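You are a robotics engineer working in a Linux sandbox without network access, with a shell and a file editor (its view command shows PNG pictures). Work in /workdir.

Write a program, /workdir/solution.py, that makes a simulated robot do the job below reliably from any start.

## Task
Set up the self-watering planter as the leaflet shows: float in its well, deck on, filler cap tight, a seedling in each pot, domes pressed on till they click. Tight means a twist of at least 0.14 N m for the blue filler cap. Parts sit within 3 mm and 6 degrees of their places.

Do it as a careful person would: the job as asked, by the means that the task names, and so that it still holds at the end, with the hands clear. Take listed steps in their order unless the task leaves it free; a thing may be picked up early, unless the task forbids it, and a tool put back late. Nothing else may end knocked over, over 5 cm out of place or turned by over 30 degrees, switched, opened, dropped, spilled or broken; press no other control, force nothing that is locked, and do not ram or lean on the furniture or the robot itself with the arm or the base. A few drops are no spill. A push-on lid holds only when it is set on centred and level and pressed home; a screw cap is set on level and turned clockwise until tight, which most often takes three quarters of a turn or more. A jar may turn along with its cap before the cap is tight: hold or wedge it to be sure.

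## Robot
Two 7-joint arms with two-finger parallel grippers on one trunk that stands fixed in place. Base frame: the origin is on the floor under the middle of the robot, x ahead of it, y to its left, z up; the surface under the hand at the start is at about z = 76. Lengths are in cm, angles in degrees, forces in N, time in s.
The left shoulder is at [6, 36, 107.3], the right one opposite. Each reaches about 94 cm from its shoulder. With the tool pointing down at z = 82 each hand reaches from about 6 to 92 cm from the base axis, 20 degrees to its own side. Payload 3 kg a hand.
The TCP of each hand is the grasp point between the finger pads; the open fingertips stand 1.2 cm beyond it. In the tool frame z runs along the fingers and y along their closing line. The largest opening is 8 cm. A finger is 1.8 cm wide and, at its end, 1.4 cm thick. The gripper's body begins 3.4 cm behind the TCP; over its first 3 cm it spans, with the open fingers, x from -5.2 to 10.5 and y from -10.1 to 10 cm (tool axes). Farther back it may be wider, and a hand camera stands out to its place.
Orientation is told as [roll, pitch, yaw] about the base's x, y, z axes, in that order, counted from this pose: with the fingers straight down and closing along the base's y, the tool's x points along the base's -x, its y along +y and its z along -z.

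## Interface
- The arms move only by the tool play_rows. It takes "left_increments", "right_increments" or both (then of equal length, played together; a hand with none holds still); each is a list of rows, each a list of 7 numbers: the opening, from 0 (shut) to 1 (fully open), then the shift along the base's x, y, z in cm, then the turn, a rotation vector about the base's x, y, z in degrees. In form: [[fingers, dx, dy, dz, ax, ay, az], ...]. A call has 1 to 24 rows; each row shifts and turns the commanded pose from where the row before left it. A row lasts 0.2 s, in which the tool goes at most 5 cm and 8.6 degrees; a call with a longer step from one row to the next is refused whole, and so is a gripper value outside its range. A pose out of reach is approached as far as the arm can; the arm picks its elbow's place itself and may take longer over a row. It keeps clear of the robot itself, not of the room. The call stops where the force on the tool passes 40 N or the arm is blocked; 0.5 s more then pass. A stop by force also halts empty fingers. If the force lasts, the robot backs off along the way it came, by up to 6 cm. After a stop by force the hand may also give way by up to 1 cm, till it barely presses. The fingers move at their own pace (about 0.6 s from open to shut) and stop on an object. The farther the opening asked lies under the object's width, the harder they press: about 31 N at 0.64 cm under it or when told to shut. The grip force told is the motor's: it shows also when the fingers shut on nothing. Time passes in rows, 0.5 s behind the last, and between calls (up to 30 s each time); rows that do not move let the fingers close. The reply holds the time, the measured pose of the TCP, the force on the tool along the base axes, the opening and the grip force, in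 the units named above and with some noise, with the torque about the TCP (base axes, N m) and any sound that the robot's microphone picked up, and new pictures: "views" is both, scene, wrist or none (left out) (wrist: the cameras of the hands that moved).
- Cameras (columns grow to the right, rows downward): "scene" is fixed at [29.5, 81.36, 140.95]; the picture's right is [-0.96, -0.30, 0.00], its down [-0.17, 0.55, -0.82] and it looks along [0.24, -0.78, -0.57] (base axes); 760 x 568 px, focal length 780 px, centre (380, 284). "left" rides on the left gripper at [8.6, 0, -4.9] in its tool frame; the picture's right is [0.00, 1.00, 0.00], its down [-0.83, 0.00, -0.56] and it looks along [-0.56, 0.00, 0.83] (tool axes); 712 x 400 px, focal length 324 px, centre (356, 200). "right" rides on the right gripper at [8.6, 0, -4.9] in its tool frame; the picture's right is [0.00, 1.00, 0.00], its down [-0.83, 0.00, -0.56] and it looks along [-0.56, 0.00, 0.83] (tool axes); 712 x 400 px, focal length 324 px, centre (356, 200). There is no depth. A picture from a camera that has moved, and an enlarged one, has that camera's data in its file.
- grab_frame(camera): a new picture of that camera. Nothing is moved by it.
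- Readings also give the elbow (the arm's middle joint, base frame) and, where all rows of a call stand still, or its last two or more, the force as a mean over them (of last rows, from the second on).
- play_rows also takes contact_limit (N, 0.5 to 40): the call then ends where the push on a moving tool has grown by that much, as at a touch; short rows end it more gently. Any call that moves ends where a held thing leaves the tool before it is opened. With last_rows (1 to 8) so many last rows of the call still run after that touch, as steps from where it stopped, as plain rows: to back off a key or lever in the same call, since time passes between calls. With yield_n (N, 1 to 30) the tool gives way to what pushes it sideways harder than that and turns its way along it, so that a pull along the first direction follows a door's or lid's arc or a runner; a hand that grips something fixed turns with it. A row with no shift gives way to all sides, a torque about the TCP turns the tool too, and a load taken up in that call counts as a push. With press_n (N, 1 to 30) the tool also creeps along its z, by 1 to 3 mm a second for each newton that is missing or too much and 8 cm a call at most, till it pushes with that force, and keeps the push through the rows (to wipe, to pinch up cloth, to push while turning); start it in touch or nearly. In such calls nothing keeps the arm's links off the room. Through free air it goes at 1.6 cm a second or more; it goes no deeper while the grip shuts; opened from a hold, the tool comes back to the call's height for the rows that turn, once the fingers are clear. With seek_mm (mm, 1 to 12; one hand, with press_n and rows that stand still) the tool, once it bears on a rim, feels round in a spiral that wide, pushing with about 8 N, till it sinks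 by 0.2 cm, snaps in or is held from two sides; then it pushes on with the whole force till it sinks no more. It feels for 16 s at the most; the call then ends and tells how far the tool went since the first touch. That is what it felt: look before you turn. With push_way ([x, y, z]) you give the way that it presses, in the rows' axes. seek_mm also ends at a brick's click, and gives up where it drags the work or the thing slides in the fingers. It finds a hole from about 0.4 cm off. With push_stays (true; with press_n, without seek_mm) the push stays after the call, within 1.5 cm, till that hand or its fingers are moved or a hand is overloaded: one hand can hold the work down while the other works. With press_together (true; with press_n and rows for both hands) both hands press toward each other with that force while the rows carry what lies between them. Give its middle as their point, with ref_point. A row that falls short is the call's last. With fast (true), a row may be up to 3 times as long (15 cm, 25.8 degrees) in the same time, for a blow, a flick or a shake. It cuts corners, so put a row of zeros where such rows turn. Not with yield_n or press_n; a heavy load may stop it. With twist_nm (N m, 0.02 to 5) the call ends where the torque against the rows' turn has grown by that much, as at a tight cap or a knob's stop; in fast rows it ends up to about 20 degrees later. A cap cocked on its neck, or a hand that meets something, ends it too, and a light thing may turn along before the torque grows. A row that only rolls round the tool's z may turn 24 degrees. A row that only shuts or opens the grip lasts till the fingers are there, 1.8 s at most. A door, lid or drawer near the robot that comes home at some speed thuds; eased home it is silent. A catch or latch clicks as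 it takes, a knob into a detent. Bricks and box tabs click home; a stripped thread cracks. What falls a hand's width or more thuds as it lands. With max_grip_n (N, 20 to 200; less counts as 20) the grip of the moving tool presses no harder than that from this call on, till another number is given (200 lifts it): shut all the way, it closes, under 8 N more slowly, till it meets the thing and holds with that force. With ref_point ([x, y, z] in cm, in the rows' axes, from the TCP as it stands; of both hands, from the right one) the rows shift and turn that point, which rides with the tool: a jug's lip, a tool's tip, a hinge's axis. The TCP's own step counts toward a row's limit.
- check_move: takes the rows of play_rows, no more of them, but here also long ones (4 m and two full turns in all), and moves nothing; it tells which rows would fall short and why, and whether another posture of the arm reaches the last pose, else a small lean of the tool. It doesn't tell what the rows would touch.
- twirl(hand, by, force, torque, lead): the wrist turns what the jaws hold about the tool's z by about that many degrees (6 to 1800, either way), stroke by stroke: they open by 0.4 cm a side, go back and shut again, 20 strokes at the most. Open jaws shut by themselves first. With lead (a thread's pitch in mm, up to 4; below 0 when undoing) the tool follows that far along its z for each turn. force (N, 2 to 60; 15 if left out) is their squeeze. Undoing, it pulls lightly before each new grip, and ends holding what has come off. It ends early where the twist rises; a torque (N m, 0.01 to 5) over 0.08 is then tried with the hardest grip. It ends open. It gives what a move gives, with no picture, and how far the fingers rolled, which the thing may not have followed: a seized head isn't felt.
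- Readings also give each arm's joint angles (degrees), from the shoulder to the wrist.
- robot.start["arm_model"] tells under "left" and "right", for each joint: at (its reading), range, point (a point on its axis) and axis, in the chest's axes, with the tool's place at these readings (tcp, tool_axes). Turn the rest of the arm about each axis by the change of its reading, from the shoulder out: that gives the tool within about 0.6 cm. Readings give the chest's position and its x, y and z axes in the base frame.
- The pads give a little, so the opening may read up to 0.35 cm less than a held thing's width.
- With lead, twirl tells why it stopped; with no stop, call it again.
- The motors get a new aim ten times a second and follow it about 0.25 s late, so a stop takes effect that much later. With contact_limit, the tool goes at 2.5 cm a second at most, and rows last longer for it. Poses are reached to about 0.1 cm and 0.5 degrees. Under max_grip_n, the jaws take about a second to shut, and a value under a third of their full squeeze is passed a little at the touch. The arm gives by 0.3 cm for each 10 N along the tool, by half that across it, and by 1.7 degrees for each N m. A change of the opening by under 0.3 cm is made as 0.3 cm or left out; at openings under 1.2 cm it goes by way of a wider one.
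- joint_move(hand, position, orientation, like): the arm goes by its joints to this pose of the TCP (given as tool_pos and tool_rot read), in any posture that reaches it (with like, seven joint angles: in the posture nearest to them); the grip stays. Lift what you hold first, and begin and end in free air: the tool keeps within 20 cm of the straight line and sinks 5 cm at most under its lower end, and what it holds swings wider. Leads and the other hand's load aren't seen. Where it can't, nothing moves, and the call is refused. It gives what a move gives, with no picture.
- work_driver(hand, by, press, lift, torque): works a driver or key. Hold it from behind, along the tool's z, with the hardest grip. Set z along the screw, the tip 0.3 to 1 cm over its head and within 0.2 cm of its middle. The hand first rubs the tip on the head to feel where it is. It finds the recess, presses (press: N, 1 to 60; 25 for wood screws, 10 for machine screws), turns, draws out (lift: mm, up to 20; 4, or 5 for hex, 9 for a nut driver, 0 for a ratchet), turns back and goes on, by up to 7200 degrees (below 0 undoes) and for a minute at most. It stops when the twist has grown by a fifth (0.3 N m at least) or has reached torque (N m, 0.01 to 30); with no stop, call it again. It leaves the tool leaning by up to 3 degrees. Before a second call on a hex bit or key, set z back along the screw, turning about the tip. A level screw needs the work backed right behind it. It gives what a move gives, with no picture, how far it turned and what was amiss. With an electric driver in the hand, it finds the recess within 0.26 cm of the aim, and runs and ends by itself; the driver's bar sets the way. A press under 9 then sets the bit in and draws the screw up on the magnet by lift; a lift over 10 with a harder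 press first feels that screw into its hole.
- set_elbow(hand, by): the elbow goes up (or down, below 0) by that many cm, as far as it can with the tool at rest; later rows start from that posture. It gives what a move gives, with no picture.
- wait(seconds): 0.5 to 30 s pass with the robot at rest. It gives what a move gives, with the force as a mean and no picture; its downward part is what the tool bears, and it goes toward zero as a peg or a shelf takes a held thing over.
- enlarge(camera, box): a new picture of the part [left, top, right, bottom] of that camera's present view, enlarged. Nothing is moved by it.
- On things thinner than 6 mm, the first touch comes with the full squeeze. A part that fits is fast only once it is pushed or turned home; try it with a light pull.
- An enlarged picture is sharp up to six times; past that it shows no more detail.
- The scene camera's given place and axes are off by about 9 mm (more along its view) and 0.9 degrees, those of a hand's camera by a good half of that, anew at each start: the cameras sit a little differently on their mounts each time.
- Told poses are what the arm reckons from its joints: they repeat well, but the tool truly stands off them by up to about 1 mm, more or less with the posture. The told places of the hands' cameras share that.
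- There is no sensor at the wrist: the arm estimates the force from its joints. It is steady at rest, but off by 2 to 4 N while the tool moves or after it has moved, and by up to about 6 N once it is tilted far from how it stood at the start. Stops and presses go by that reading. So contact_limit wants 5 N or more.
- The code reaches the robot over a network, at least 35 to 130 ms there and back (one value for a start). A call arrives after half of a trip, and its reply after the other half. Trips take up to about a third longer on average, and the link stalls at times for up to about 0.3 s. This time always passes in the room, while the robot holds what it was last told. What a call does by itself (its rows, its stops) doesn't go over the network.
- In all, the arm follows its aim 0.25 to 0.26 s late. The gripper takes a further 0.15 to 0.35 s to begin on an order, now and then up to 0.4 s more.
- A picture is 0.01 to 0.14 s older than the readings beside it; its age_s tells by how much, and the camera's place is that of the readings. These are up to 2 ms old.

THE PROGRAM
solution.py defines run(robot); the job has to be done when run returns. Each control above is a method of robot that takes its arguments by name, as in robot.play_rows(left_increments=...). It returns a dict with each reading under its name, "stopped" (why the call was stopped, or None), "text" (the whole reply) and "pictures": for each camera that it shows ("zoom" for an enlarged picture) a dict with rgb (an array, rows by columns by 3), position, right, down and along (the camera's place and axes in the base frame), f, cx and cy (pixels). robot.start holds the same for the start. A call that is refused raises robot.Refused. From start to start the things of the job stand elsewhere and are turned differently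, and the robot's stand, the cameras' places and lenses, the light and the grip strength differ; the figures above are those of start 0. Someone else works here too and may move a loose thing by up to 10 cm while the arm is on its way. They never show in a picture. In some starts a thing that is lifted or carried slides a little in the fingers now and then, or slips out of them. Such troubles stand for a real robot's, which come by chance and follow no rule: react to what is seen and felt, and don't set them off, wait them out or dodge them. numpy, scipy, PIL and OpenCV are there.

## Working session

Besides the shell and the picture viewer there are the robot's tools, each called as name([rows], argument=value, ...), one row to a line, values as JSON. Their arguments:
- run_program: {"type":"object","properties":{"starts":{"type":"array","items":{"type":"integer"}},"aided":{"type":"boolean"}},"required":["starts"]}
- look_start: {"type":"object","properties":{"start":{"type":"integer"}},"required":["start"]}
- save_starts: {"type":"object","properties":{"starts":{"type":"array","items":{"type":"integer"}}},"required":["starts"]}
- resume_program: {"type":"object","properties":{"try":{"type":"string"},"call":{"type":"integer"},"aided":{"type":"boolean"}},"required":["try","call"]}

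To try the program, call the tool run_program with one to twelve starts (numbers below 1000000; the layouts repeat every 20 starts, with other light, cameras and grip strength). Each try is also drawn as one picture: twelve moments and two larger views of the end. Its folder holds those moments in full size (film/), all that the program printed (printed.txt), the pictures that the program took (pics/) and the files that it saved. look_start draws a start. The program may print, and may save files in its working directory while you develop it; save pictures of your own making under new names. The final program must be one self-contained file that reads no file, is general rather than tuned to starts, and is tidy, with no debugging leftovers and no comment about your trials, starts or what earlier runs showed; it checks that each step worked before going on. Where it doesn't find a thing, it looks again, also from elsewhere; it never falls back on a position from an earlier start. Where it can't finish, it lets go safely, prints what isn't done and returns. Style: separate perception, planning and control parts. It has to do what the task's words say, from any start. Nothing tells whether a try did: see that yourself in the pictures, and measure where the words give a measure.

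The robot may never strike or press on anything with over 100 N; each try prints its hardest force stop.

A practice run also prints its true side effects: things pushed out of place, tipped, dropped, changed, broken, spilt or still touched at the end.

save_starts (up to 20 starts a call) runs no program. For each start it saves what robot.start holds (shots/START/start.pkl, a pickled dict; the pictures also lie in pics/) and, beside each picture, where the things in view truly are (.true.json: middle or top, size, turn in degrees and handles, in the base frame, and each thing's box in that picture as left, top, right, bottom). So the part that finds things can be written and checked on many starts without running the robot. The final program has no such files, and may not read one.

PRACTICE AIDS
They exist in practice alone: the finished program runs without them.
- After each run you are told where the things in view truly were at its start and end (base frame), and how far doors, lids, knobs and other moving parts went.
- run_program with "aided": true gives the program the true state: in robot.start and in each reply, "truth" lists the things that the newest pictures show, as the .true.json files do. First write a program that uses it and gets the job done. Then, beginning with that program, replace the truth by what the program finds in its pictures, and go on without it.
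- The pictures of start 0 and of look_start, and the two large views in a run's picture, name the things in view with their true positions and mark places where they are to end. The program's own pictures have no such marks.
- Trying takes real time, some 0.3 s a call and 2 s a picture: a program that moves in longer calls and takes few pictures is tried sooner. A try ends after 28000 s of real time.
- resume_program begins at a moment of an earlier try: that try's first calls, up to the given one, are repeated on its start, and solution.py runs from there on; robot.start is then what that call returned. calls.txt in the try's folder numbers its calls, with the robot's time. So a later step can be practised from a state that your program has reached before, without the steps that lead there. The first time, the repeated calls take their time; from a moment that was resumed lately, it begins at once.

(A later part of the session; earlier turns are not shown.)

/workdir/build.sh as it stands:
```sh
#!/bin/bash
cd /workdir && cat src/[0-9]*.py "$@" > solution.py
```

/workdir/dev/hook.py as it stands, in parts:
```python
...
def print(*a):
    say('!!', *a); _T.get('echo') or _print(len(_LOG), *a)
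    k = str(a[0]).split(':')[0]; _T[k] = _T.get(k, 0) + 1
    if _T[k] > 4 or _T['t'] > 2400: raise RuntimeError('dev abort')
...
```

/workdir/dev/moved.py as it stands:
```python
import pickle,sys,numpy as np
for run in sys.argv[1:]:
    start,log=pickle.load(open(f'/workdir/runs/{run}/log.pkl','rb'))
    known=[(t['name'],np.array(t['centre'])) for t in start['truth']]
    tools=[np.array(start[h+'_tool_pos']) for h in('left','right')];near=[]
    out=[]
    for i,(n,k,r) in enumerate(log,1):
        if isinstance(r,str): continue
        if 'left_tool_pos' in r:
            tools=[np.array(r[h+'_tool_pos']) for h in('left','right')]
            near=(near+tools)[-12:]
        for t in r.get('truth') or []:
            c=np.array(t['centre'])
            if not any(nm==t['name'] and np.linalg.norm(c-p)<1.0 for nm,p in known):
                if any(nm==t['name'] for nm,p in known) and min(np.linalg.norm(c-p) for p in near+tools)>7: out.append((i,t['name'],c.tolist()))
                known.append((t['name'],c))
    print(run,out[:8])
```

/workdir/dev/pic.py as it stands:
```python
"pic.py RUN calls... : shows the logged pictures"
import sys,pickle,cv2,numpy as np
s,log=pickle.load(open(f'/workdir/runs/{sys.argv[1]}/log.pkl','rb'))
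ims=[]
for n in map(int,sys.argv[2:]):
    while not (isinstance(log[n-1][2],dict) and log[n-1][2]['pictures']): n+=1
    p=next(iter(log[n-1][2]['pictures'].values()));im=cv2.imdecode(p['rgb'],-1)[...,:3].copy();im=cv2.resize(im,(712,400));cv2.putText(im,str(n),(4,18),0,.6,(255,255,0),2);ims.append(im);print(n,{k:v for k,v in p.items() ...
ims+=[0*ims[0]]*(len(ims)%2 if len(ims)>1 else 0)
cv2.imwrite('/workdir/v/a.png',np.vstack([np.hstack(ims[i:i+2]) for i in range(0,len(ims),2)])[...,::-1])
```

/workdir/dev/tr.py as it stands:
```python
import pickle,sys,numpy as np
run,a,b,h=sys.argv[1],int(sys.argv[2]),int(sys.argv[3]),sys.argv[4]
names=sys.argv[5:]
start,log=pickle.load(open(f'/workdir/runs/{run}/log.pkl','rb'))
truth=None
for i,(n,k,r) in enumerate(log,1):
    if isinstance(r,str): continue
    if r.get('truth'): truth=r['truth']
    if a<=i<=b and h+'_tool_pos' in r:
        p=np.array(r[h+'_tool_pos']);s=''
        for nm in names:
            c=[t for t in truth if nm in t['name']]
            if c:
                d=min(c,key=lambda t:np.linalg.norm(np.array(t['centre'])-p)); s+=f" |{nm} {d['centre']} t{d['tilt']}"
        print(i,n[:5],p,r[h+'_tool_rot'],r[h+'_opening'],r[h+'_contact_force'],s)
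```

run_program(starts=[121,122,123,125,126,129,135,137], aided=true)

```text
start 121: the program ran to its end; ended at 824 s after 495 calls; force stops 0; side effects: none; picture: runs/036_start121/film.png
truly, at the start (base frame, cm): white planter trough middle [51.3, -10.0, 80.0], turned -90.0 degrees; cork float middle [72.0, -14.1, 78.8], turned 16.0 degrees; green planter deck middle [62.3, -10.0, 79.3], turned -90.0 degrees; small clay pot middle [47.6, 16.7, 79.1], turned -144.0 degrees; basil seedling plug middle [49.3, 9.0, 80.4], turned -90.0 degrees; small clay pot middle [56.0, 19.7, 79.1], turned -81.0 degrees; basil seedling plug middle [54.7, 9.3, 80.4], turned 149.0 degrees; small clay pot middle [63.7, 16.2, 79.1], turned -90.0 degrees; basil seedling plug middle [63.7, 9.0, 80.4], turned -90.0 degrees; clear dome middle [44.8, -29.5, 79.0], turned -100.0 degrees; clear dome middle [70.2, -33.4, 78.3], turned -105.0 degrees; clear dome middle [60.2, -35.4, 79.4], turned -23.0 degrees; blue filler cap middle [53.4, -36.4, 77.8], turned 23.0 degrees; planter leaflet middle [76.4, 10.6, 89.3], turned -90.0 degrees; soda stand head middle [83.0, -18.0, 114.5], slid to 0.0 (shut 0.0, open 15.0); potting work board middle [56.5, -10.0, 77.1], turned -90.0 degrees
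truly, at the end (base frame, cm): white planter trough middle [51.4, -10.0, 80.0], turned -90.0 degrees; green planter deck middle [51.4, -10.0, 83.4], turned -90.0 degrees; small clay pot middle [51.3, -1.2, 81.9], turned -129.0 degrees; basil seedling plug middle [51.4, -13.9, 83.6], turned -90.0 degrees; small clay pot middle [51.5, -7.6, 81.9], turned -66.0 degrees; basil seedling plug middle [51.3, -7.6, 83.6], turned 134.0 degrees; small clay pot middle [51.4, -14.1, 81.9], turned -45.0 degrees; basil seedling plug middle [51.2, -1.2, 83.6], turned -90.0 degrees; clear dome middle [51.3, -1.2, 86.3], turned -99.0 degrees; clear dome middle [51.4, -14.1, 86.3], turned -74.0 degrees; clear dome middle [51.5, -7.6, 86.3], turned -84.0 degrees; blue filler cap middle [51.4, -20.4, 84.1], turned 26.0 degrees; lighter trigger middle [51.5, 55.6, 78.8], slid to -0.0 (shut 0.0, open 0.3); candle lighter middle [51.3, 54.1, 77.2], turned -100.0 degrees; coffee pot middle [57.0, -51.3, 80.5], turned 90.0 degrees; candle snuffer middle [57.7, 51.3, 78.2], turned -92.0 degrees
truly, parts that move: soda stand head slides from 0 (shut) to 150 (open) mm: 0 at the start, 0 to 0 on the way, 0 at the end; lighter trigger slides from 0 (shut) to 3 (open) mm: -0 at the start, -0 to -0 on the way, -0 at the end; coffee mill crank turns from 0 (shut) to 360 (open) degrees: 0 at the start, 0 to 0 on the way, 0 at the end; soda siphon stand gas button slides from 0 (shut) to 6 (open) mm: -0 at the start, -0 to -0 on the way, -0 at the end
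495 The planter is set up.
calls 495 pictures 114 sim 824 real 1347 cpu 85

start 122: the program ran to its end; ended at 869 s after 536 calls; force stops 0; side effects: none; picture: runs/036_start122/film.png
truly, at the start (base frame, cm): white planter trough middle [66.3, 0.0, 80.0], turned -90.0 degrees; cork float middle [72.1, -26.2, 79.9], turned 17.0 degrees; green planter deck middle [77.3, 0.0, 79.3], turned -90.0 degrees; small clay pot middle [58.3, 29.3, 78.0], turned -90.0 degrees; basil seedling plug middle [63.3, 21.3, 80.4], turned -100.0 degrees; small clay pot middle [69.0, 32.7, 78.0], turned -34.0 degrees; basil seedling plug middle [71.8, 17.7, 80.4], turned 101.0 degrees; small clay pot middle [78.7, 26.2, 79.1], turned -90.0 degrees; basil seedling plug middle [78.7, 19.0, 80.4], turned -90.0 degrees; clear dome middle [61.9, -24.2, 79.4], turned 2.0 degrees; clear dome middle [84.2, -19.2, 78.3], turned -140.0 degrees; clear dome middle [87.2, -7.7, 78.3], turned 97.0 degrees; blue filler cap middle [69.1, -17.0, 77.8], turned 162.0 degrees; potting work board middle [71.5, 0.0, 77.1], turned -90.0 degrees
truly, at the end (base frame, cm): white planter trough middle [66.3, 0.1, 80.0], turned -91.0 degrees; green planter deck middle [66.4, 0.2, 83.4], turned -91.0 degrees; small clay pot middle [66.2, -3.9, 81.9], turned -117.0 degrees; basil seedling plug middle [66.2, -3.9, 83.6], turned -86.0 degrees; small clay pot middle [66.4, 2.5, 81.9], turned 104.0 degrees; basil seedling plug middle [66.3, 2.5, 83.6], turned 85.0 degrees; small clay pot middle [66.5, 9.0, 81.9], turned -89.0 degrees; basil seedling plug middle [66.5, 9.1, 83.6], turned -95.0 degrees; clear dome middle [66.5, 9.0, 86.3], turned 17.0 degrees; clear dome middle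 [66.4, 2.5, 86.3], turned -110.0 degrees; clear dome middle [66.2, -3.9, 86.3], turned -157.0 degrees; blue filler cap middle [66.3, -10.2, 84.1], turned -122.0 degrees; lighter trigger middle [66.5, 65.6, 78.8], slid to -0.0 (shut 0.0, open 0.3)
truly, parts that move: lighter trigger slides from 0 (shut) to 3 (open) mm: -0 at the start, -0 to -0 on the way, -0 at the end; soda stand head slides from 0 (shut) to 150 (open) mm: 0 at the start, 0 to 0 on the way, 0 at the end; coffee mill crank turns from 0 (shut) to 360 (open) degrees: 0 at the start, 0 to 0 on the way, 0 at the end
536 The planter is set up.
calls 536 pictures 124 sim 869 real 1309 cpu 83

start 123: the program ran to its end; ended at 828 s after 505 calls; force stops 0; side effects: none; picture: runs/036_start123/film.png
truly, at the start (base frame, cm): white planter trough middle [56.1, -10.3, 80.0], turned -90.0 degrees; cork float middle [74.8, -14.1, 78.8], turned 162.0 degrees; green planter deck middle [67.1, -10.2, 79.3], turned -90.0 degrees; small clay pot middle [53.2, 18.3, 79.1], turned -19.0 degrees; basil seedling plug middle [54.0, 8.7, 80.4], turned -90.0 degrees; small clay pot middle [61.1, 16.0, 79.1], turned -90.0 degrees; basil seedling plug middle [61.2, 8.8, 80.4], turned -90.0 degrees; small clay pot middle [68.3, 16.0, 79.1], turned -90.0 degrees; basil seedling plug middle [68.4, 8.8, 80.4], turned -90.0 degrees; clear dome middle [56.1, -32.5, 79.4], turned -23.0 degrees; clear dome middle [64.6, -31.8, 79.4], turned -121.0 degrees; clear dome middle [73.9, -33.8, 78.9], turned -160.0 degrees; blue filler cap middle [73.8, -22.3, 76.7], turned 101.0 degrees; coffee pot middle [62.0, -51.3, 80.5], turned 90.0 degrees; potting work board middle [61.3, -10.2, 77.1],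 turned -90.0 degrees; planter leaflet middle [81.4, 10.6, 89.3], turned -90.0 degrees
truly, at the end (base frame, cm): white planter trough middle [56.2, -10.2, 80.0], turned -90.0 degrees; green planter deck middle [56.2, -10.2, 83.4], turned -90.0 degrees; small clay pot middle [56.2, -1.4, 81.9], turned 11.0 degrees; basil seedling plug middle [56.2, -14.2, 83.6], turned -90.0 degrees; small clay pot middle [56.3, -7.8, 81.9], turned -88.0 degrees; basil seedling plug middle [56.2, -7.9, 83.6], turned -81.0 degrees; small clay pot middle [56.3, -14.3, 81.9], turned -75.0 degrees; basil seedling plug middle [56.2, -1.5, 83.6], turned -90.0 degrees; clear dome middle [56.2, -1.4, 86.3], turned -52.0 degrees; clear dome middle [56.3, -7.8, 86.3], turned -61.0 degrees; clear dome middle [56.3, -14.3, 86.3], turned -115.0 degrees; blue filler cap middle [56.3, -20.6, 84.1], turned 101.0 degrees; lighter trigger middle [56.5, 55.6, 78.8], slid to -0.0 (shut 0.0, open 0.3); candle lighter middle [56.3, 54.1, 77.2], turned -100.0 degrees; coffee pot middle [62.0, -51.3, 80.5], turned 90.0 degrees; candle snuffer middle [62.7, 51.3, 78.2], turned -92.0 degrees
truly, parts that move: lighter trigger slides from 0 (shut) to 3 (open) mm: -0 at the start, -0 to -0 on the way, -0 at the end; soda siphon stand gas button slides from 0 (shut) to 6 (open) mm: -0 at the start, -0 to -0 on the way, -0 at the end; soda stand head slides from 0 (shut) to 150 (open) mm: 0 at the start, 0 to 0 on the way, 0 at the end; coffee mill crank turns from 0 (shut) to 360 (open) degrees: 0 at the start, 0 to 0 on the way, 0 at the end
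221 To put pot 1 in: the pot lies otherwise than planned for.
505 The planter is set up.
calls 505 pictures 117 sim 828 real 1300 cpu 86

start 125: the program ran to its end; ended at 849 s after 514 calls; force stops 0; side effects: none; picture: runs/036_start125/film.png
truly, at the start (base frame, cm): white planter trough middle [61.3, 10.0, 80.0], turned -90.0 degrees; cork float middle [80.6, -6.2, 78.8], turned 119.0 degrees; green planter deck middle [72.3, 10.0, 79.3], turned -90.0 degrees; small clay pot middle [52.7, 31.7, 78.0], turned -82.0 degrees; basil seedling plug middle [60.4, 26.6, 80.4], turned -96.0 degrees; small clay pot middle [66.5, 36.2, 79.1], turned -90.0 degrees; basil seedling plug middle [66.9, 30.6, 80.4], turned 11.0 degrees; small clay pot middle [73.7, 36.2, 79.1], turned -90.0 degrees; basil seedling plug middle [73.7, 29.0, 80.4], turned -90.0 degrees; clear dome middle [54.7, -20.6, 78.9], turned -110.0 degrees; clear dome middle [67.0, -12.1, 79.4], turned -10.0 degrees; clear dome middle [73.4, -6.8, 79.4], turned -85.0 degrees; blue filler cap middle [78.5, 2.0, 76.7], turned 92.0 degrees; coffee pot middle [67.0, -31.3, 80.5], turned 90.0 degrees; soda bottle middle [92.0, -11.0, 85.7], turned 90.0 degrees; planter leaflet middle [86.4, 30.6, 89.3], turned -90.0 degrees
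truly, at the end (base frame, cm): white planter trough middle [61.4, 9.9, 80.0], turned -90.0 degrees; green planter deck middle [61.5, 9.9, 83.4], turned -90.0 degrees; small clay pot middle [61.6, 5.8, 81.9], turned 101.0 degrees; basil seedling plug middle [61.6, 5.8, 83.6], turned -65.0 degrees; small clay pot middle [61.4, 18.7, 81.9], turned -51.0 degrees; basil seedling plug middle [61.4, 12.2, 83.6], turned -4.0 degrees; small clay pot middle [61.5, 12.2, 81.9], turned -135.0 degrees; basil seedling plug middle [61.5, 18.7, 83.6], turned -89.0 degrees; clear dome middle [61.5, 12.2, 86.3], turned -156.0 degrees; clear dome middle [61.6, 5.8, 86.3], turned 51.0 degrees; clear dome middle [61.4, 18.7, 86.3], turned -101.0 degrees; blue filler cap middle [61.5, -0.5, 84.1], turned -115.0 degrees; music box lid middle [66.8, -68.0, 84.0], turned to -0.0 degrees (shut 0.0, open 100.0)
truly, parts that move: music box lid turns from 0 (shut) to 100 (open) degrees: -0 at the start, -0 to -0 on the way, -0 at the end; soda stand head slides from 0 (shut) to 150 (open) mm: 0 at the start, 0 to 0 on the way, 0 at the end; coffee mill crank turns from 0 (shut) to 360 (open) degrees: 0 at the start, 0 to 0 on the way, 0 at the end; soda siphon stand gas button slides from 0 (shut) to 6 (open) mm: -0 at the start, -0 to -0 on the way, -0 at the end
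514 The planter is set up.
calls 514 pictures 119 sim 849 real 1318 cpu 78

start 126: the program ran to its end; ended at 901 s after 527 calls; force stops 0; side effects: none; picture: runs/036_start126/film.png
truly, at the start (base frame, cm): white planter trough middle [49.1, -5.2, 80.0], turned 93.0 degrees; cork float middle [68.9, -19.3, 78.8], turned 64.0 degrees; green planter deck middle [62.3, -5.0, 79.3], turned -90.0 degrees; small clay pot middle [49.3, 21.2, 79.1], turned -90.0 degrees; basil seedling plug middle [41.0, 13.5, 77.6], turned -91.0 degrees; small clay pot middle [56.5, 21.2, 79.1], turned -90.0 degrees; basil seedling plug middle [56.5, 14.0, 80.4], turned -90.0 degrees; small clay pot middle [63.7, 21.2, 79.1], turned -90.0 degrees; basil seedling plug middle [63.7, 14.0, 80.4], turned -90.0 degrees; clear dome middle [51.1, -28.7, 79.4], turned 20.0 degrees; clear dome middle [59.4, -24.9, 79.4], turned 92.0 degrees; clear dome middle [67.2, -33.8, 79.0], turned -176.0 degrees; blue filler cap middle [68.8, -26.4, 76.7], turned 106.0 degrees; planter leaflet middle [76.4, 15.6, 89.3], turned -90.0 degrees; soda stand head middle [83.0, -13.0, 114.5], slid to 0.0 (shut 0.0, open 15.0); potting work board middle [56.5, -5.0, 77.1], turned -90.0 degrees
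truly, at the end (base frame, cm): white planter trough middle [49.2, -5.0, 80.0], turned 93.0 degrees; green planter deck middle [49.2, -5.0, 83.4], turned 93.0 degrees; small clay pot middle [49.7, -13.8, 81.9], turned -90.0 degrees; basil seedling plug middle [48.9, -0.9, 83.6], turned -75.0 degrees; small clay pot middle [49.3, -7.3, 81.9], turned -89.0 degrees; basil seedling plug middle [49.2, -7.4, 83.6], turned -90.0 degrees; small clay pot middle [49.0, -0.9, 81.9], turned -120.0 degrees; basil seedling plug middle [49.7, -13.7, 83.6], turned -89.0 degrees; clear dome middle [49.7, -13.8, 86.3], turned -27.0 degrees; clear dome middle [49.3, -7.3, 86.3], turned 123.0 degrees; clear dome middle [49.0, -0.9, 86.3], turned 78.0 degrees; blue filler cap middle [48.6, 5.4, 84.1], turned 107.0 degrees; coffee pot middle [57.0, -46.3, 80.5], turned 90.0 degrees; music box lid middle [56.8, -83.0, 84.0], turned to -0.0 degrees (shut 0.0, open 100.0)
truly, parts that move: soda stand head slides from 0 (shut) to 150 (open) mm: 0 at the start, 0 to 0 on the way, 0 at the end; music box lid turns from 0 (shut) to 100 (open) degrees: -0 at the start, -0 to -0 on the way, -0 at the end; coffee mill crank turns from 0 (shut) to 360 (open) degrees: 0 at the start, 0 to 0 on the way, 0 at the end; soda siphon stand gas button slides from 0 (shut) to 6 (open) mm: -0 at the start, -0 to -0 on the way, -0 at the end
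527 The planter is set up.
calls 527 pictures 119 sim 901 real 1464 cpu 91

start 129: the program ran to its end; ended at 832 s after 509 calls; force stops 0; side effects: none; picture: runs/036_start129/film.png
truly, at the start (base frame, cm): white planter trough middle [49.9, -4.4, 79.9], turned -140.0 degrees; cork float middle [77.9, -13.4, 78.8], turned 48.0 degrees; green planter deck middle [67.3, 0.0, 79.3], turned -90.0 degrees; small clay pot middle [54.3, 26.2, 79.1], turned -90.0 degrees; basil seedling plug middle [55.4, 20.0, 80.4], turned -40.0 degrees; small clay pot middle [61.2, 29.2, 79.1], turned 31.0 degrees; basil seedling plug middle [63.0, 20.2, 80.4], turned -6.0 degrees; small clay pot middle [68.7, 26.2, 79.1], turned -90.0 degrees; basil seedling plug middle [68.7, 19.0, 80.4], turned -90.0 degrees; clear dome middle [52.6, -26.5, 79.4], turned -15.0 degrees; clear dome middle [76.8, -23.1, 78.3], turned -27.0 degrees; clear dome middle [66.5, -24.2, 79.4], turned -95.0 degrees; blue filler cap middle [57.0, -18.8, 77.8], turned -90.0 degrees; planter leaflet middle [81.4, 20.6, 89.3], turned -90.0 degrees; potting work board middle [61.5, 0.0, 77.1], turned -90.0 degrees; coffee pot middle [62.0, -41.3, 80.5], turned 90.0 degrees
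truly, at the end (base frame, cm): white planter trough middle [55.1, -1.5, 80.0], turned -90.0 degrees; green planter deck middle [55.1, -1.5, 83.4], turned -90.0 degrees; small clay pot middle [55.1, 7.2, 81.9], turned -59.0 degrees; basil seedling plug middle [55.2, -5.7, 83.6], turned -46.0 degrees; small clay pot middle [55.1, 0.8, 81.9], turned 15.0 degrees; basil seedling plug middle [55.0, 0.8, 83.6], turned -6.0 degrees; small clay pot middle [55.1, -5.7, 81.9], turned -139.0 degrees; basil seedling plug middle [55.0, 7.2, 83.6], turned -91.0 degrees; clear dome middle [55.1, 7.2, 86.3], turned 1.0 degrees; clear dome middle [55.1, -5.7, 86.3], turned 47.0 degrees; clear dome middle [55.1, 0.8, 86.3], turned -66.0 degrees; blue filler cap middle [55.1, -11.9, 84.1], turned -29.0 degrees; lighter trigger middle [56.6, 65.5, 78.8], slid to -0.0 (shut 0.0, open 0.3); candle lighter middle [56.3, 64.1, 77.2], turned -100.0 degrees; coffee pot middle [62.0, -41.3, 80.5], turned 90.0 degrees; candle snuffer middle [62.7, 61.3, 78.2], turned -92.0 degrees
truly, parts that move: lighter trigger slides from 0 (shut) to 3 (open) mm: -0 at the start, -0 to -0 on the way, -0 at the end; soda siphon stand gas button slides from 0 (shut) to 6 (open) mm: -0 at the start, -0 to -0 on the way, -0 at the end; soda stand head slides from 0 (shut) to 150 (open) mm: 0 at the start, 0 to 0 on the way, 0 at the end; coffee mill crank turns from 0 (shut) to 360 (open) degrees: 0 at the start, 0 to 0 on the way, 0 at the end
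509 The planter is set up.
calls 509 pictures 119 sim 832 real 1353 cpu 80

start 135: the program ran to its end; ended at 931 s after 601 calls; force stops 0; side effects: none; picture: runs/036_start135/film.png
truly, at the start (base frame, cm): white planter trough middle [61.3, -10.0, 80.0], turned -90.0 degrees; cork float middle [81.6, -29.2, 78.8], turned 88.0 degrees; green planter deck middle [72.3, -10.0, 79.3], turned -90.0 degrees; small clay pot middle [56.9, 17.2, 79.1], turned 52.0 degrees; basil seedling plug middle [51.4, 5.9, 77.6], turned -89.0 degrees; small clay pot middle [66.5, 16.2, 79.1], turned -90.0 degrees; basil seedling plug middle [66.5, 9.0, 80.4], turned -90.0 degrees; small clay pot middle [73.7, 16.2, 79.1], turned -90.0 degrees; basil seedling plug middle [73.7, 9.0, 80.4], turned -90.0 degrees; clear dome middle [49.4, -30.6, 78.3], turned 16.0 degrees; clear dome middle [64.1, -37.6, 79.4], turned -52.0 degrees; clear dome middle [78.9, -34.5, 78.3], turned -98.0 degrees; blue filler cap middle [80.3, -23.5, 76.7], turned -154.0 degrees; planter leaflet middle [86.4, 10.6, 89.3], turned -90.0 degrees; coffee pot middle [67.0, -51.3, 80.5], turned 90.0 degrees; potting work board middle [66.5, -10.0, 77.1], turned -90.0 degrees
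truly, at the end (base frame, cm): white planter trough middle [61.4, -10.0, 80.0], turned -90.0 degrees; green planter deck middle [61.4, -10.1, 83.4], turned -90.0 degrees; small clay pot middle [61.3, -1.3, 81.9], turned 54.0 degrees; basil seedling plug middle [61.2, -14.0, 83.6], turned -71.0 degrees; small clay pot middle [61.4, -7.7, 81.9], turned -90.0 degrees; basil seedling plug middle [61.3, -7.8, 83.6], turned -105.0 degrees; small clay pot middle [61.3, -14.1, 81.9], turned -135.0 degrees; basil seedling plug middle [61.2, -1.4, 83.6], turned -90.0 degrees; clear dome middle [61.3, -14.1, 86.3], turned 167.0 degrees; clear dome middle [61.4, -7.7, 86.3], turned 54.0 degrees; clear dome middle [61.3, -1.3, 86.3], turned -98.0 degrees; blue filler cap middle [61.3, -20.5, 84.1], turned -167.0 degrees; candle lighter middle [61.3, 54.1, 77.2], turned -100.0 degrees; coffee pot middle [67.0, -51.3, 80.5], turned 90.0 degrees
truly, parts that move: lighter trigger slides from 0 (shut) to 3 (open) mm: -0 at the start, -0 to -0 on the way, -0 at the end; soda stand head slides from 0 (shut) to 150 (open) mm: 0 at the start, 0 to 0 on the way, 0 at the end; coffee mill crank turns from 0 (shut) to 360 (open) degrees: 0 at the start, 0 to 0 on the way, 0 at the end
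216 To put pot 1 in: the pot lies otherwise than planned for.
510 To press dome 3 on: the hand touched something on its way to the dome.
601 The planter is set up.
calls 601 pictures 142 sim 931 real 1423 cpu 107

start 137: the program ran to its end; ended at 849 s after 509 calls; force stops 0; side effects: none; picture: runs/036_start137/film.png
truly, at the start (base frame, cm): white planter trough middle [51.3, 0.0, 80.0], turned -90.0 degrees; cork float middle [73.6, -2.7, 78.8], turned 111.0 degrees; green planter deck middle [62.3, 0.0, 79.3], turned -90.0 degrees; small clay pot middle [43.2, 30.7, 78.0], turned 70.0 degrees; basil seedling plug middle [50.5, 19.9, 80.4], turned -96.0 degrees; small clay pot middle [56.8, 28.4, 79.1], turned 33.0 degrees; basil seedling plug middle [56.5, 19.0, 80.4], turned -90.0 degrees; small clay pot middle [63.7, 26.2, 79.1], turned -90.0 degrees; basil seedling plug middle [63.7, 19.0, 80.4], turned -90.0 degrees; clear dome middle [49.3, -26.2, 79.4], turned -90.0 degrees; clear dome middle [66.4, -32.5, 78.3], turned -177.0 degrees; clear dome middle [68.5, -21.2, 78.9], turned -132.0 degrees; blue filler cap middle [59.3, -26.5, 77.8], turned 101.0 degrees; planter leaflet middle [76.4, 20.6, 89.3], turned -90.0 degrees; coffee pot middle [57.0, -41.3, 80.5], turned 90.0 degrees; potting work board middle [56.5, 0.0, 77.1], turned -90.0 degrees
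truly, at the end (base frame, cm): white planter trough middle [51.3, 0.1, 80.0], turned -90.0 degrees; green planter deck middle [51.3, 0.1, 83.4], turned -90.0 degrees; small clay pot middle [51.1, -4.0, 81.9], turned -14.0 degrees; basil seedling plug middle [51.0, -3.9, 83.6], turned -97.0 degrees; small clay pot middle [51.2, 8.8, 81.9], turned 93.0 degrees; basil seedling plug middle [51.3, 2.5, 83.6], turned -105.0 degrees; small clay pot middle [51.4, 2.5, 81.9], turned -45.0 degrees; basil seedling plug middle [51.1, 8.8, 83.6], turned -89.0 degrees; clear dome middle [51.2, 8.8, 86.3], turned -90.0 degrees; clear dome middle [51.1, -4.0, 86.3], turned -117.0 degrees; clear dome middle [51.4, 2.5, 86.3], turned -42.0 degrees; blue filler cap middle [51.2, -10.3, 84.1], turned 86.0 degrees; lighter trigger middle [51.5, 65.6, 78.8], slid to -0.0 (shut 0.0, open 0.3); coffee pot middle [57.0, -41.3, 80.5], turned 90.0 degrees; candle lighter middle [51.3, 64.1, 77.2], turned -100.0 degrees; candle snuffer middle [57.7, 61.3, 78.2], turned -92.0 degrees
truly, parts that move: lighter trigger slides from 0 (shut) to 3 (open) mm: -0 at the start, -0 to -0 on the way, -0 at the end; soda siphon stand gas button slides from 0 (shut) to 6 (open) mm: -0 at the start, -0 to -0 on the way, -0 at the end; soda stand head slides from 0 (shut) to 150 (open) mm: 0 at the start, 0 to 0 on the way, 0 at the end; coffee mill crank turns from 0 (shut) to 360 (open) degrees: 0 at the start, 0 to 0 on the way, 0 at the end
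509 The planter is set up.
calls 509 pictures 119 sim 849 real 1349 cpu 85
```

```bash
cd /workdir; cp -r src dev/src_036; grep -n -B14 -A8 '!! To press' runs/036_start135/trace.txt | cut -c1-230; python dev/moved.py 036_start135
```

```text
152-  750 475    play_rows {'press_n': 20} heard: snap [61.3, -7.57, 89.8] [-3.6, -0.5, 19.0]
153-  752 477 == press dome 3 on
154-  752 477 take right dome w4.75 cost 10.3 [ 49.5 -30.5  78.9] y-13 l[-12. -19.] -> [ 53.  -37.9  78.4] tilt 150>89
155-  760 481   refit dome 1 s0.69 m0.65 n3 [ 49.09 -30.49  78.53] t153  err[-0.31  0.11  0.23] tilt 153.1/150
156-  765 484   refit dome 1 s0.77 m0.76 n3 [ 49.33 -30.58  78.28] t150  err[-0.07  0.02 -0.02] tilt 150.1/150
157-  765 484   refit dome 2 s0.79 m0.76 n2 [ 49.33 -30.57  78.26] t150  err[-0.07  0.03 -0.04] tilt 150.0/150
158-  779 494   held dome m0.55 slid [-0.01  0.01 -0.02] [ 0.01  0.01 -0.01]  err[-0.11  0.04 -0.01] tilt 89.2/89
159-  785 498   lowered left 0.04 off [-0.01 -0.    0.04] F [0.  2.8 0.5] op 4.49 dq 11
160-  788 501   refit dome 1 s0.74 m0.72 n2 [ 50.69 -37.49  78.44] t91  err[-0.01  0.11  0.14] tilt 91.1/90
161-  788 501 take right dome w4.75 cost 11.0 [ 51.  -37.6  78.7] y-2 l[ 15. -21.] -> [ 45.6 -43.9  76.9] tilt 91>24
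162-  793 505   refit dome 1 s0.73 m0.75 n2 [ 50.69 -37.46  78.24] t90  err[-0.01  0.14 -0.06] tilt 89.9/90
163-  798 508   refit dome 1 s0.76 m0.77 n2 [ 50.76 -37.49  78.27] t89  err[ 0.06  0.11 -0.03] tilt 89.3/90
164-  798 508   refit dome 2 s0.79 m0.79 n2 [ 50.74 -37.47  78.25] t89  err[ 0.04  0.13 -0.05] tilt 89.5/90
165-  802 510    play_rows {'contact_limit': 8} stopped in row 9 (right hand): the force on the tool changed by as much as was asked [51.06, -37.62, 78.59] [-1.5, -1.1, 4.2]
166:  802 510 !! To press dome 3 on: the hand touched something on its way to the dome.
167-  815 521   seen_in dome False [(0.2, 0.37, [0.0, 0.01, 0.0], 0.7), (0.19, 0.36, [-0.06, -0.06, -0.07], 7.1)]
168-  815 521   parts dome [([50.6, -37.5, 78.3], 0.69, 90)] doubt
169-  832 533   accept parts dome True s0.70 [ 50.64 -37.53  78.28]  err[-0.06  0.07 -0.02] tilt 90.0/90
170-  832 533 take right dome w4.75 cost 20.2 [ 50.5 -37.5  78.6] y0 l[  0. -10.] -> [ 45.3 -43.3  76.9] tilt 90>24
171-  839 537   refit dome 1 s0.78 m0.78 n1 [ 50.67 -37.51  78.2 ] t90  err[-0.03  0.09 -0.1 ] tilt 90.1/90
172-  844 540   refit dome 1 s0.74 m0.75 n2 [ 50.72 -37.52  78.21] t89  err[ 0.02  0.08 -0.09] tilt 89.2/90
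173-  844 540   refit dome 2 s0.79 m0.79 n1 [ 50.68 -37.52  78.21] t90  err[-0.02  0.08 -0.09] tilt 89.9/90
174-  858 550   held dome m0.57 slid [-0.03  0.01 -0.05] [ 0.   -0.03  0.02]  err[-0.04 -0.01 -0.07] tilt 23.9/24
036_start135 [(215, 'small clay pot', [61.2, 13.8, 79.1])]
```

```bash
cd /workdir && python dev/tr.py 036_start135 503 513 right dome | cut -c1-260; python dev/pic.py 036_start135 504 508 515 518 >/dev/null
```

```text
503 play_ [ 47.84 -39.78  86.86] [16.0, -20.3, -5.2] 6.38 [-1.0, -1.1, -0.1]  |dome [50.7, -37.6, 78.3] t90
506 play_ [ 47.95 -39.77  86.64] [15.6, -19.3, -4.6] 6.38 [-1.7, -0.6, 2.0]  |dome [50.7, -37.6, 78.3] t90
507 play_ [ 49.86 -38.46  81.64] [16.1, -19.2, -4.8] 6.38 [-0.2, -0.6, 3.0]  |dome [50.7, -37.6, 78.3] t90
509 play_ [ 49.95 -38.34  81.74] [15.9, -18.7, -4.7] 6.38 [1.0, -0.6, 1.4]  |dome [50.7, -37.6, 78.3] t90
510 play_ [ 51.06 -37.62  78.59] [15.9, -18.8, -4.7] 6.38 [-1.5, -1.1, 4.2]  |dome [50.7, -37.6, 78.3] t90
512 play_ [ 50.07 -38.34  81.31] [15.9, -18.8, -4.7] 6.38 [0.1, -0.8, 0.1]  |dome [50.7, -37.6, 78.3] t90
```

View /workdir/runs/036_start135/film.png

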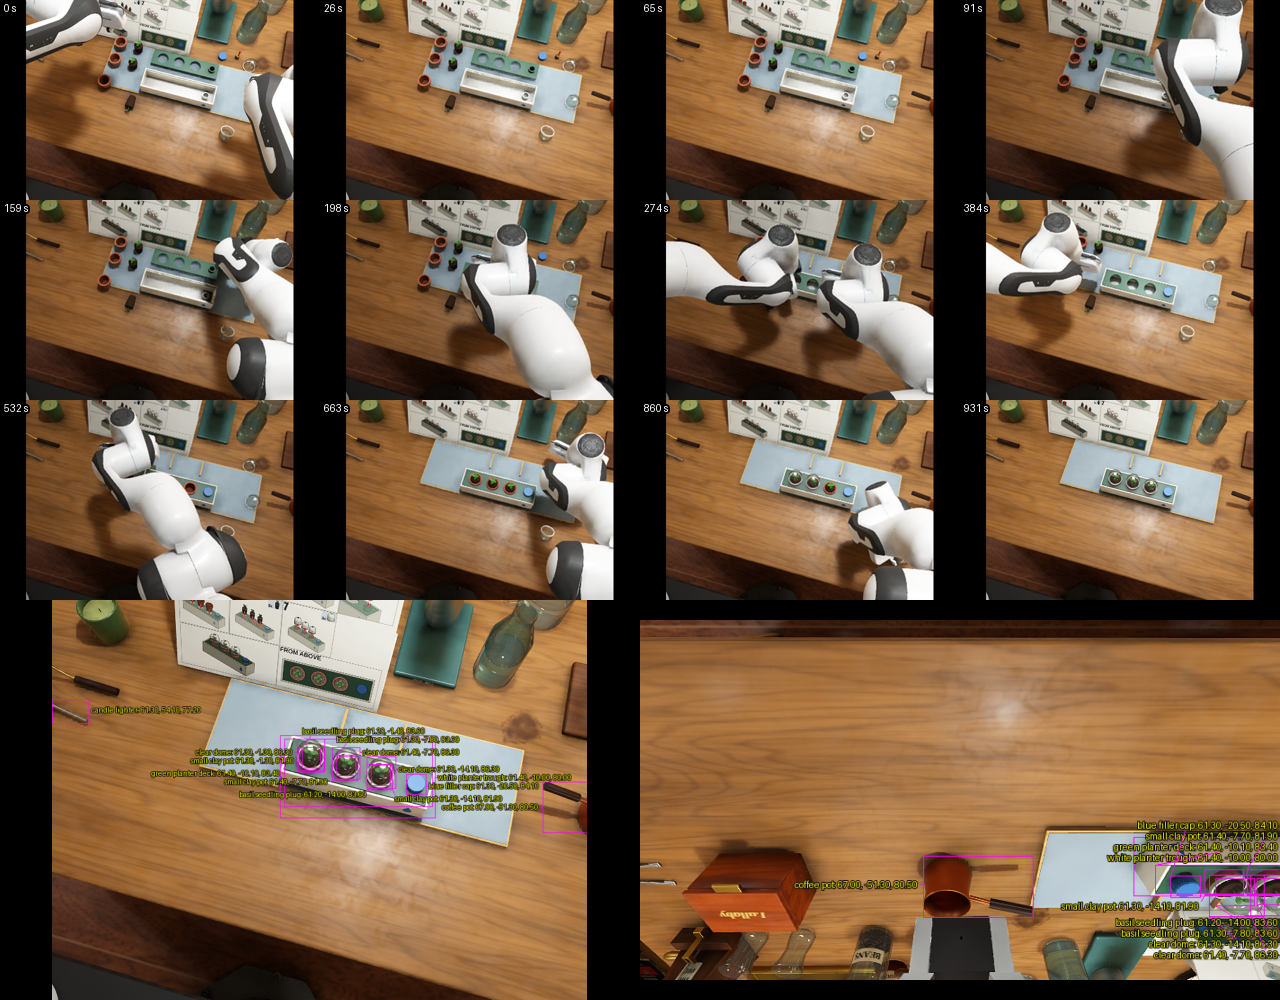

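```bash
cd /workdir && cat dev/mkfault.py; cat src/46_router.py; grep -h -B3 "left the tool" runs/0*/trace.txt | grep "left the tool" | wc -l; grep "left the tool" runs/0*/trace.txt | sed -e 's/play_rows.*stopped in//' -e 's/: the held.*one//' | cut -c1-120
```

```text
"mkfault.py START:fault,fault ... -> dev/fault.py"
import sys,pickle
T={}
for a in sys.argv[1:]:
    s,f=a.split(':');st=pickle.load(open(f'/workdir/shots/{s}/start.pkl','rb'));T[tuple(st['left_tool_pos'])]=f.split(',')
open('/workdir/dev/fault.py','w').write('''
_FT=%r
_FAULTS=[]
def _init(r, job, robot):
    _FAULTS[:] = next((f for p, f in _FT.items() if norm(np.array(p) - robot.start['left_tool_pos']) < .3), []); say('faults', _FAULTS)
after(Job, '__init__', _init)
def _fault(name):
    if name in _FAULTS:
        _FAULTS.remove(name); say('FAULT', name); return True
_lower = Handler.lower
def lower(s, arm, seat, tool):
    if seat.shape is DOME and seat.base.shape is POT and len(s.world.loose(DOME)) == 1 and _fault('domeoff'): tool = tool.shifted(np.array([.3, .1, 0]))
    return _lower(s, arm, seat, tool)
Handler.lower = lower
_press = Arm.press
def press(s, force, *a, **k):
    if not k and 'nopress' in _FAULTS:
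        if force == 30: _fault('nopress')
        return
    return _press(s, force, *a, **k)
Arm.press = press
def _moved(w, t, d, yaw=0):
    w.shift(t, Pose(t.pose.p + np.array([*d, 0]), turn(yaw * EZ) @ t.pose.R))
def _step(job, name, *a, **k):
    w = job.world
    if name == 'put the float in its well' and _fault('float'): _moved(w, w.one(FLOAT), (-5, 3))
    if name == 'put the float in its well' and _fault('trough0'): _moved(w, w.one(TROUGH), (-4, 5), 12)
    if name == 'put the deck on' and _fault('deck'): _moved(w, w.one(DECK), (-1, -6), 10)
    if name == 'screw the filler cap tight' and _fault('trough1'): _moved(w, w.one(TROUGH), (3, -6), -10)
    if name == 'screw the filler cap tight' and _fault('cap'): _moved(w, w.one(CAP), (-7, -2))
    if name == 'put pot 3 in' and _fault('pot'): _moved(w, w.loose(POT)[0], (-6, 6))
    if name == 'put seedling 2 in' and _fault('trough2'): _moved(w, w.one(TROUGH), (-1, 6.4), 3)
    if name == 'put seedling 3 in' and _fault('plug'): _moved(w, w.loose(PLUG)[0], (-2, 2))
    if name == 'press dome 2 on' and _fault('trough3'): _moved(w, w.one(TROUGH), (2.5, 1), 0)
    if name == 'press dome 3 on' and _fault('dome'): _moved(w, w.loose(DOME)[0], (-8, -4))
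before(Job, 'attempt', _step)
_follow = Arm.follow
def follow(s, way, step=4.8):
    "drop/NAME/number/share/lean"
    if s.load and step == 4.8 and norm((way[-1].p - s.pose.p)[:2]) > 5:
        for f in _FAULTS:
            k = f.split('/')
            if k[0] == 'drop' and k[1] in s.load.name and sum(t.shape is s.load.shape for t in _T['job'].world.fitted) == int(k[2]):
                _fault(f); poses = s.path(way, step, 8.3, eased=True)
                far = np.array([norm((p.p - s.pose.p)[:2]) for p in poses]); n = max(1, int(np.argmax(far >= float(k[3]) * far[-1])))
                if float(k[4]):
                    s.play(poses[:n + 1]); p = s.pose.shifted(4 * EZ); _follow(s, [p @ Pose(R=turn(float(k[4]) * EY))])
                    load, s.load = s.load, None; s.open_to(8)
                else:
                    s.play(poses[:n + 1]); load, s.load = s.load, None; s.order = min(s.opening + 2.2, 8) if load.shape is not DECK else 4.4; s.play([s.pose] * 3)
                s.call('wait', seconds=1.5); s.look(); say('dropped', load.middle, terr(load))
                raise Lost(load, f'the {load.name} was dropped on purpose')
    return _follow(s, way, step)
Arm.follow = follow
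after(Job, '__init__', lambda r, j, robot: _T.update(job=j))
''' % T)
# ======================================================================================================
# Planning: ways through the air
# ======================================================================================================

class Route:
    """Waypoints (way), the poses on each leg between them, and what being at each of those costs."""

    BLOCKED = 100.0

    def __init__(self, way, legs, costs):
        self.way, self.clear, self.costs = way, np.isfinite(costs).all(), costs.clip(max=self.BLOCKED)
        self.stations = [(number, pose) for number, leg in enumerate(legs) for pose in leg]
        self.cost = self.costs.max() + 0.05 * self.costs.sum() + 0.04 * len(costs) + 0.1 * len(way)


class Router:
    """Finds ways from where an arm is to a goal: plain ones first, and where they are tight, bent ones."""

    EASY, TIGHT, BENDS = 0.5, 3.0, 80
    SPREAD = np.array([4, 4, 4, 8, 8, 0, 15])  # of a bend, in the kinematics' coordinates

    def __init__(self, planner, arm, goal):
        self.kinematics, self.start, self.goal = arm.kinematics, arm.pose, goal
        self.judge = partial(planner.judge, arm, opening=max(arm.order, arm.opening), under_way=True, caution=4)
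        self.cramped_ends = [end for end in (self.start, goal) if np.isinf(self.judge([end])[0])]
        self.random = np.random.default_rng(0)

    def plain_ways(self):
        start, goal = self.start, self.goal
        top, halfway = max(start.p[2], goal.p[2]), self.kinematics.halfway(start, goal)
        yield [goal]
        for up in (0, 3, 6, 10, 15):
            yield [start.at_height(top + up), goal.at_height(top + up), goal]
        for up in (3, 8):
            for via in ([], [pose.aligned(-EZ).at_height(top + up) for pose in (start, goal)]):
                yield [start.shifted(up * EZ), *via, goal.shifted(up * EZ), goal]
        for back, up, via in itertools.product((10, 20), (3, 10), (halfway, halfway.aligned(-EZ))):
            via = Pose([max(halfway.p[0] - back, 42), halfway.p[1], top + up], via.R)
            yield [start.at_height(top + up), via, goal.at_height(top + up), goal]

    def weighed(self, way):
        """Next to an end that is cramped itself, a lack of room is dear but no bar."""
        legs = [self.kinematics.between(a, b, 2.0, 10) for a, b in zip([self.start] + way, way)]
        poses = sum(legs, [])
        costs = self.judge(poses)
        for end in self.cramped_ends:
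            costs[np.all(np.less([pose.off(end) for pose in poses], (4, 12)), axis=1) & np.isinf(costs)] = 20
        return Route(way, legs, costs)

    def bent(self, route):
        """The way with a new waypoint beside one of its dearer poses, perhaps instead of the waypoints next to it."""
        number, pose = route.stations[np.argmax(route.costs * self.random.random(len(route.costs)))]
        bend = self.SPREAD * self.random.normal(size=7) * self.random.uniform(0.3, 1.5)
        via = Pose(*self.kinematics.poses(self.kinematics.coordinates(pose.p, pose.R) + bend))
        before, after = self.random.integers(2, size=2)
        return route.way[:max(number - before, 0)] + [via] + route.way[number + after:-1] + [self.goal]

    def ways(self):
        """The clear ways that were found, as lists of waypoints; the best come first."""
        routes = []
        for way in self.plain_ways():
            routes.append(self.weighed(way))
            if routes[-1].costs.max() < self.EASY:
                break
        best = cheapest(routes)
        for _ in range(self.BENDS):
            if best.costs.max() > self.TIGHT:
                best = cheapest([best, self.weighed(self.bent(best))])
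        return [route.way for route in sorted({best, *routes}, key=lambda route: route.cost) if route.clear]


26
runs/017_start9/trace.txt:  419 213     row 5 (left hand) [61.18, 29.11, 84.53] [0.1, 0.4, -2.1]
runs/019_start1/trace.txt:  508 299     row 7 (left hand) [54.81, 9.25, 85.57] [1.2, -1.0, 0.7]
runs/020_start7/trace.txt:  375 204     row 7 (left hand) [47.82, 33.68, 92.45] [0.5, 0.5, 2.2]
runs/024_start29/trace.txt:  490 297     row 5 (left hand) [68.76, 26.17, 84.72] [-0.5, -2.6, -0.5]
runs/024_start35/trace.txt:  517 299     row 5 (left hand) [73.55, 15.68, 92.37] [1.7, 1.6, 1.5]
runs/025_start11/trace.txt:  503 301     row 5 (left hand) [73.75, 21.27, 84.47] [1.1, 1.1, 1.5]
runs/025_start15/trace.txt:  793 467     row 7 (left hand) [49.71, 5.93, 81.64] [1.0, -0.4, -0.4]
runs/025_start5/trace.txt:  264 167     row 6 (right hand) [61.27, -1.51, 84.32] [0.1, -2.6, -1.7]
runs/025_start5/trace.txt:  504 279     row 7 (left hand) [66.66, 36.23, 85.23] [0.7, 0.0, -1.2]
runs/026_start41/trace.txt:  585 338     row 4 (right hand) [54.88, 9.26, 93.79] [-0.1, -0.5, -0.7]
runs/026_start41/trace.txt:  756 443     row 7 (right hand) [42.51, 21.55, 82.65] [-1.8, -0.6, -2.0]
runs/026_start51/trace.txt:  686 408     row 5 (right hand) [64.82, -25.29, 93.43] [1.9, -2.0, -1.1]
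runs/026_start52/trace.txt:  461 267     row 7 (left hand) [62.68, 32.45, 85.18] [-0.3, -0.4, -3.0]
runs/031_start64/trace.txt:  712 417     row 5 (left hand) [61.52, 24.75, 93.85] [-0.4, -1.1, -0.5]
runs/031_start70/trace.txt:  435 252     row 4 (left hand) [62.63, 18.39, 91.98] [-0.8, -0.9, -0.2]
runs/031_start70/trace.txt:  683 413     row 4 (right hand) [65.22, -34.79, 92.86] [-0.4, -2.4, 1.1]
runs/034_start76/trace.txt:  580 333     row 6 (left hand) [76.78, 40.35, 82.04] [-0.7, 0.7, 0.1]
runs/034_start76/trace.txt:  782 462     row 7 (right hand) [54.74, 24.03, 81.49] [-1.3, -0.6, -2.8]
runs/034_start76/trace.txt: 1156 685     row 6 (right hand) [57.56, -8.04, 89.37] [2.2, -1.5, -1.6]
runs/034_start77/trace.txt:  526 308     row 6 (left hand) [51.28, 35.95, 83.84] [-0.1, 0.8, -2.4]
runs/034_start84/trace.txt:  164 116     row 7 (left hand) [49.28, 0.74, 86.01] [-1.1, -0.7, 1.6]
runs/034_start92/trace.txt:  464 280     row 7 (left hand) [78.67, 31.07, 85.16] [0.8, 1.4, -0.7]
runs/035_start116/trace.txt:  167 118     row 6 (right hand) [68.14, 3.29, 87.29] [0.2, -0.3, 1.9]
runs/035_start116/trace.txt: 1029 636     row 6 (left hand) [48.71, -13.64, 82.45] [1.8, -0.5, -0.3]
runs/035_start84/trace.txt:  290 198     row 21 (left hand) [58.64, 1.06, 91.18] [-0.3, -0.1, 0.4]
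runs/035_start84/trace.txt:  596 364     row 5 (left hand) [68.7, 26.06, 92.35] [0.3, 0.3, 0.7]
```

```bash
cd /workdir && python - <<'E' > /tmp/faults.txt
import numpy as np
rng=np.random.default_rng(37)
out=[]
for s in (0,3,7,8,10,11,18,2):
    f=[]
    kinds=['pot','seedling','dome']+list(rng.choice(['float','cap','deck'],2,replace=False))
    for k in kinds:
        n=rng.integers(3) if k in('pot','seedling','dome') else 0
        f.append(f"drop/{k}/{n}/{rng.choice([0.02,0.1,0.2,0.35,0.5])}/0")
    out.append(f"{s}:"+','.join(f))
print(' '.join(out))
E
cat /tmp/faults.txt | tr ' ' '\n'; python dev/mkfault.py $(cat /tmp/faults.txt) && ./build.sh dev/hook.py dev/fault.py
```

```text
0:drop/pot/1/0.1/0,drop/seedling/0/0.5/0,drop/dome/2/0.1/0,drop/float/0/0.1/0,drop/deck/0/0.5/0
3:drop/pot/0/0.02/0,drop/seedling/0/0.02/0,drop/dome/1/0.02/0,drop/float/0/0.5/0,drop/deck/0/0.5/0
7:drop/pot/0/0.2/0,drop/seedling/0/0.35/0,drop/dome/2/0.5/0,drop/cap/0/0.02/0,drop/deck/0/0.2/0
8:drop/pot/1/0.02/0,drop/seedling/0/0.1/0,drop/dome/0/0.2/0,drop/float/0/0.02/0,drop/deck/0/0.35/0
10:drop/pot/2/0.35/0,drop/seedling/2/0.2/0,drop/dome/0/0.35/0,drop/cap/0/0.1/0,drop/float/0/0.1/0
11:drop/pot/0/0.02/0,drop/seedling/1/0.1/0,drop/dome/2/0.35/0,drop/float/0/0.5/0,drop/deck/0/0.1/0
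18:drop/pot/0/0.5/0,drop/seedling/0/0.5/0,drop/dome/1/0.2/0,drop/deck/0/0.35/0,drop/float/0/0.5/0
2:drop/pot/0/0.5/0,drop/seedling/2/0.2/0,drop/dome/2/0.35/0,drop/deck/0/0.1/0,drop/cap/0/0.1/0
```

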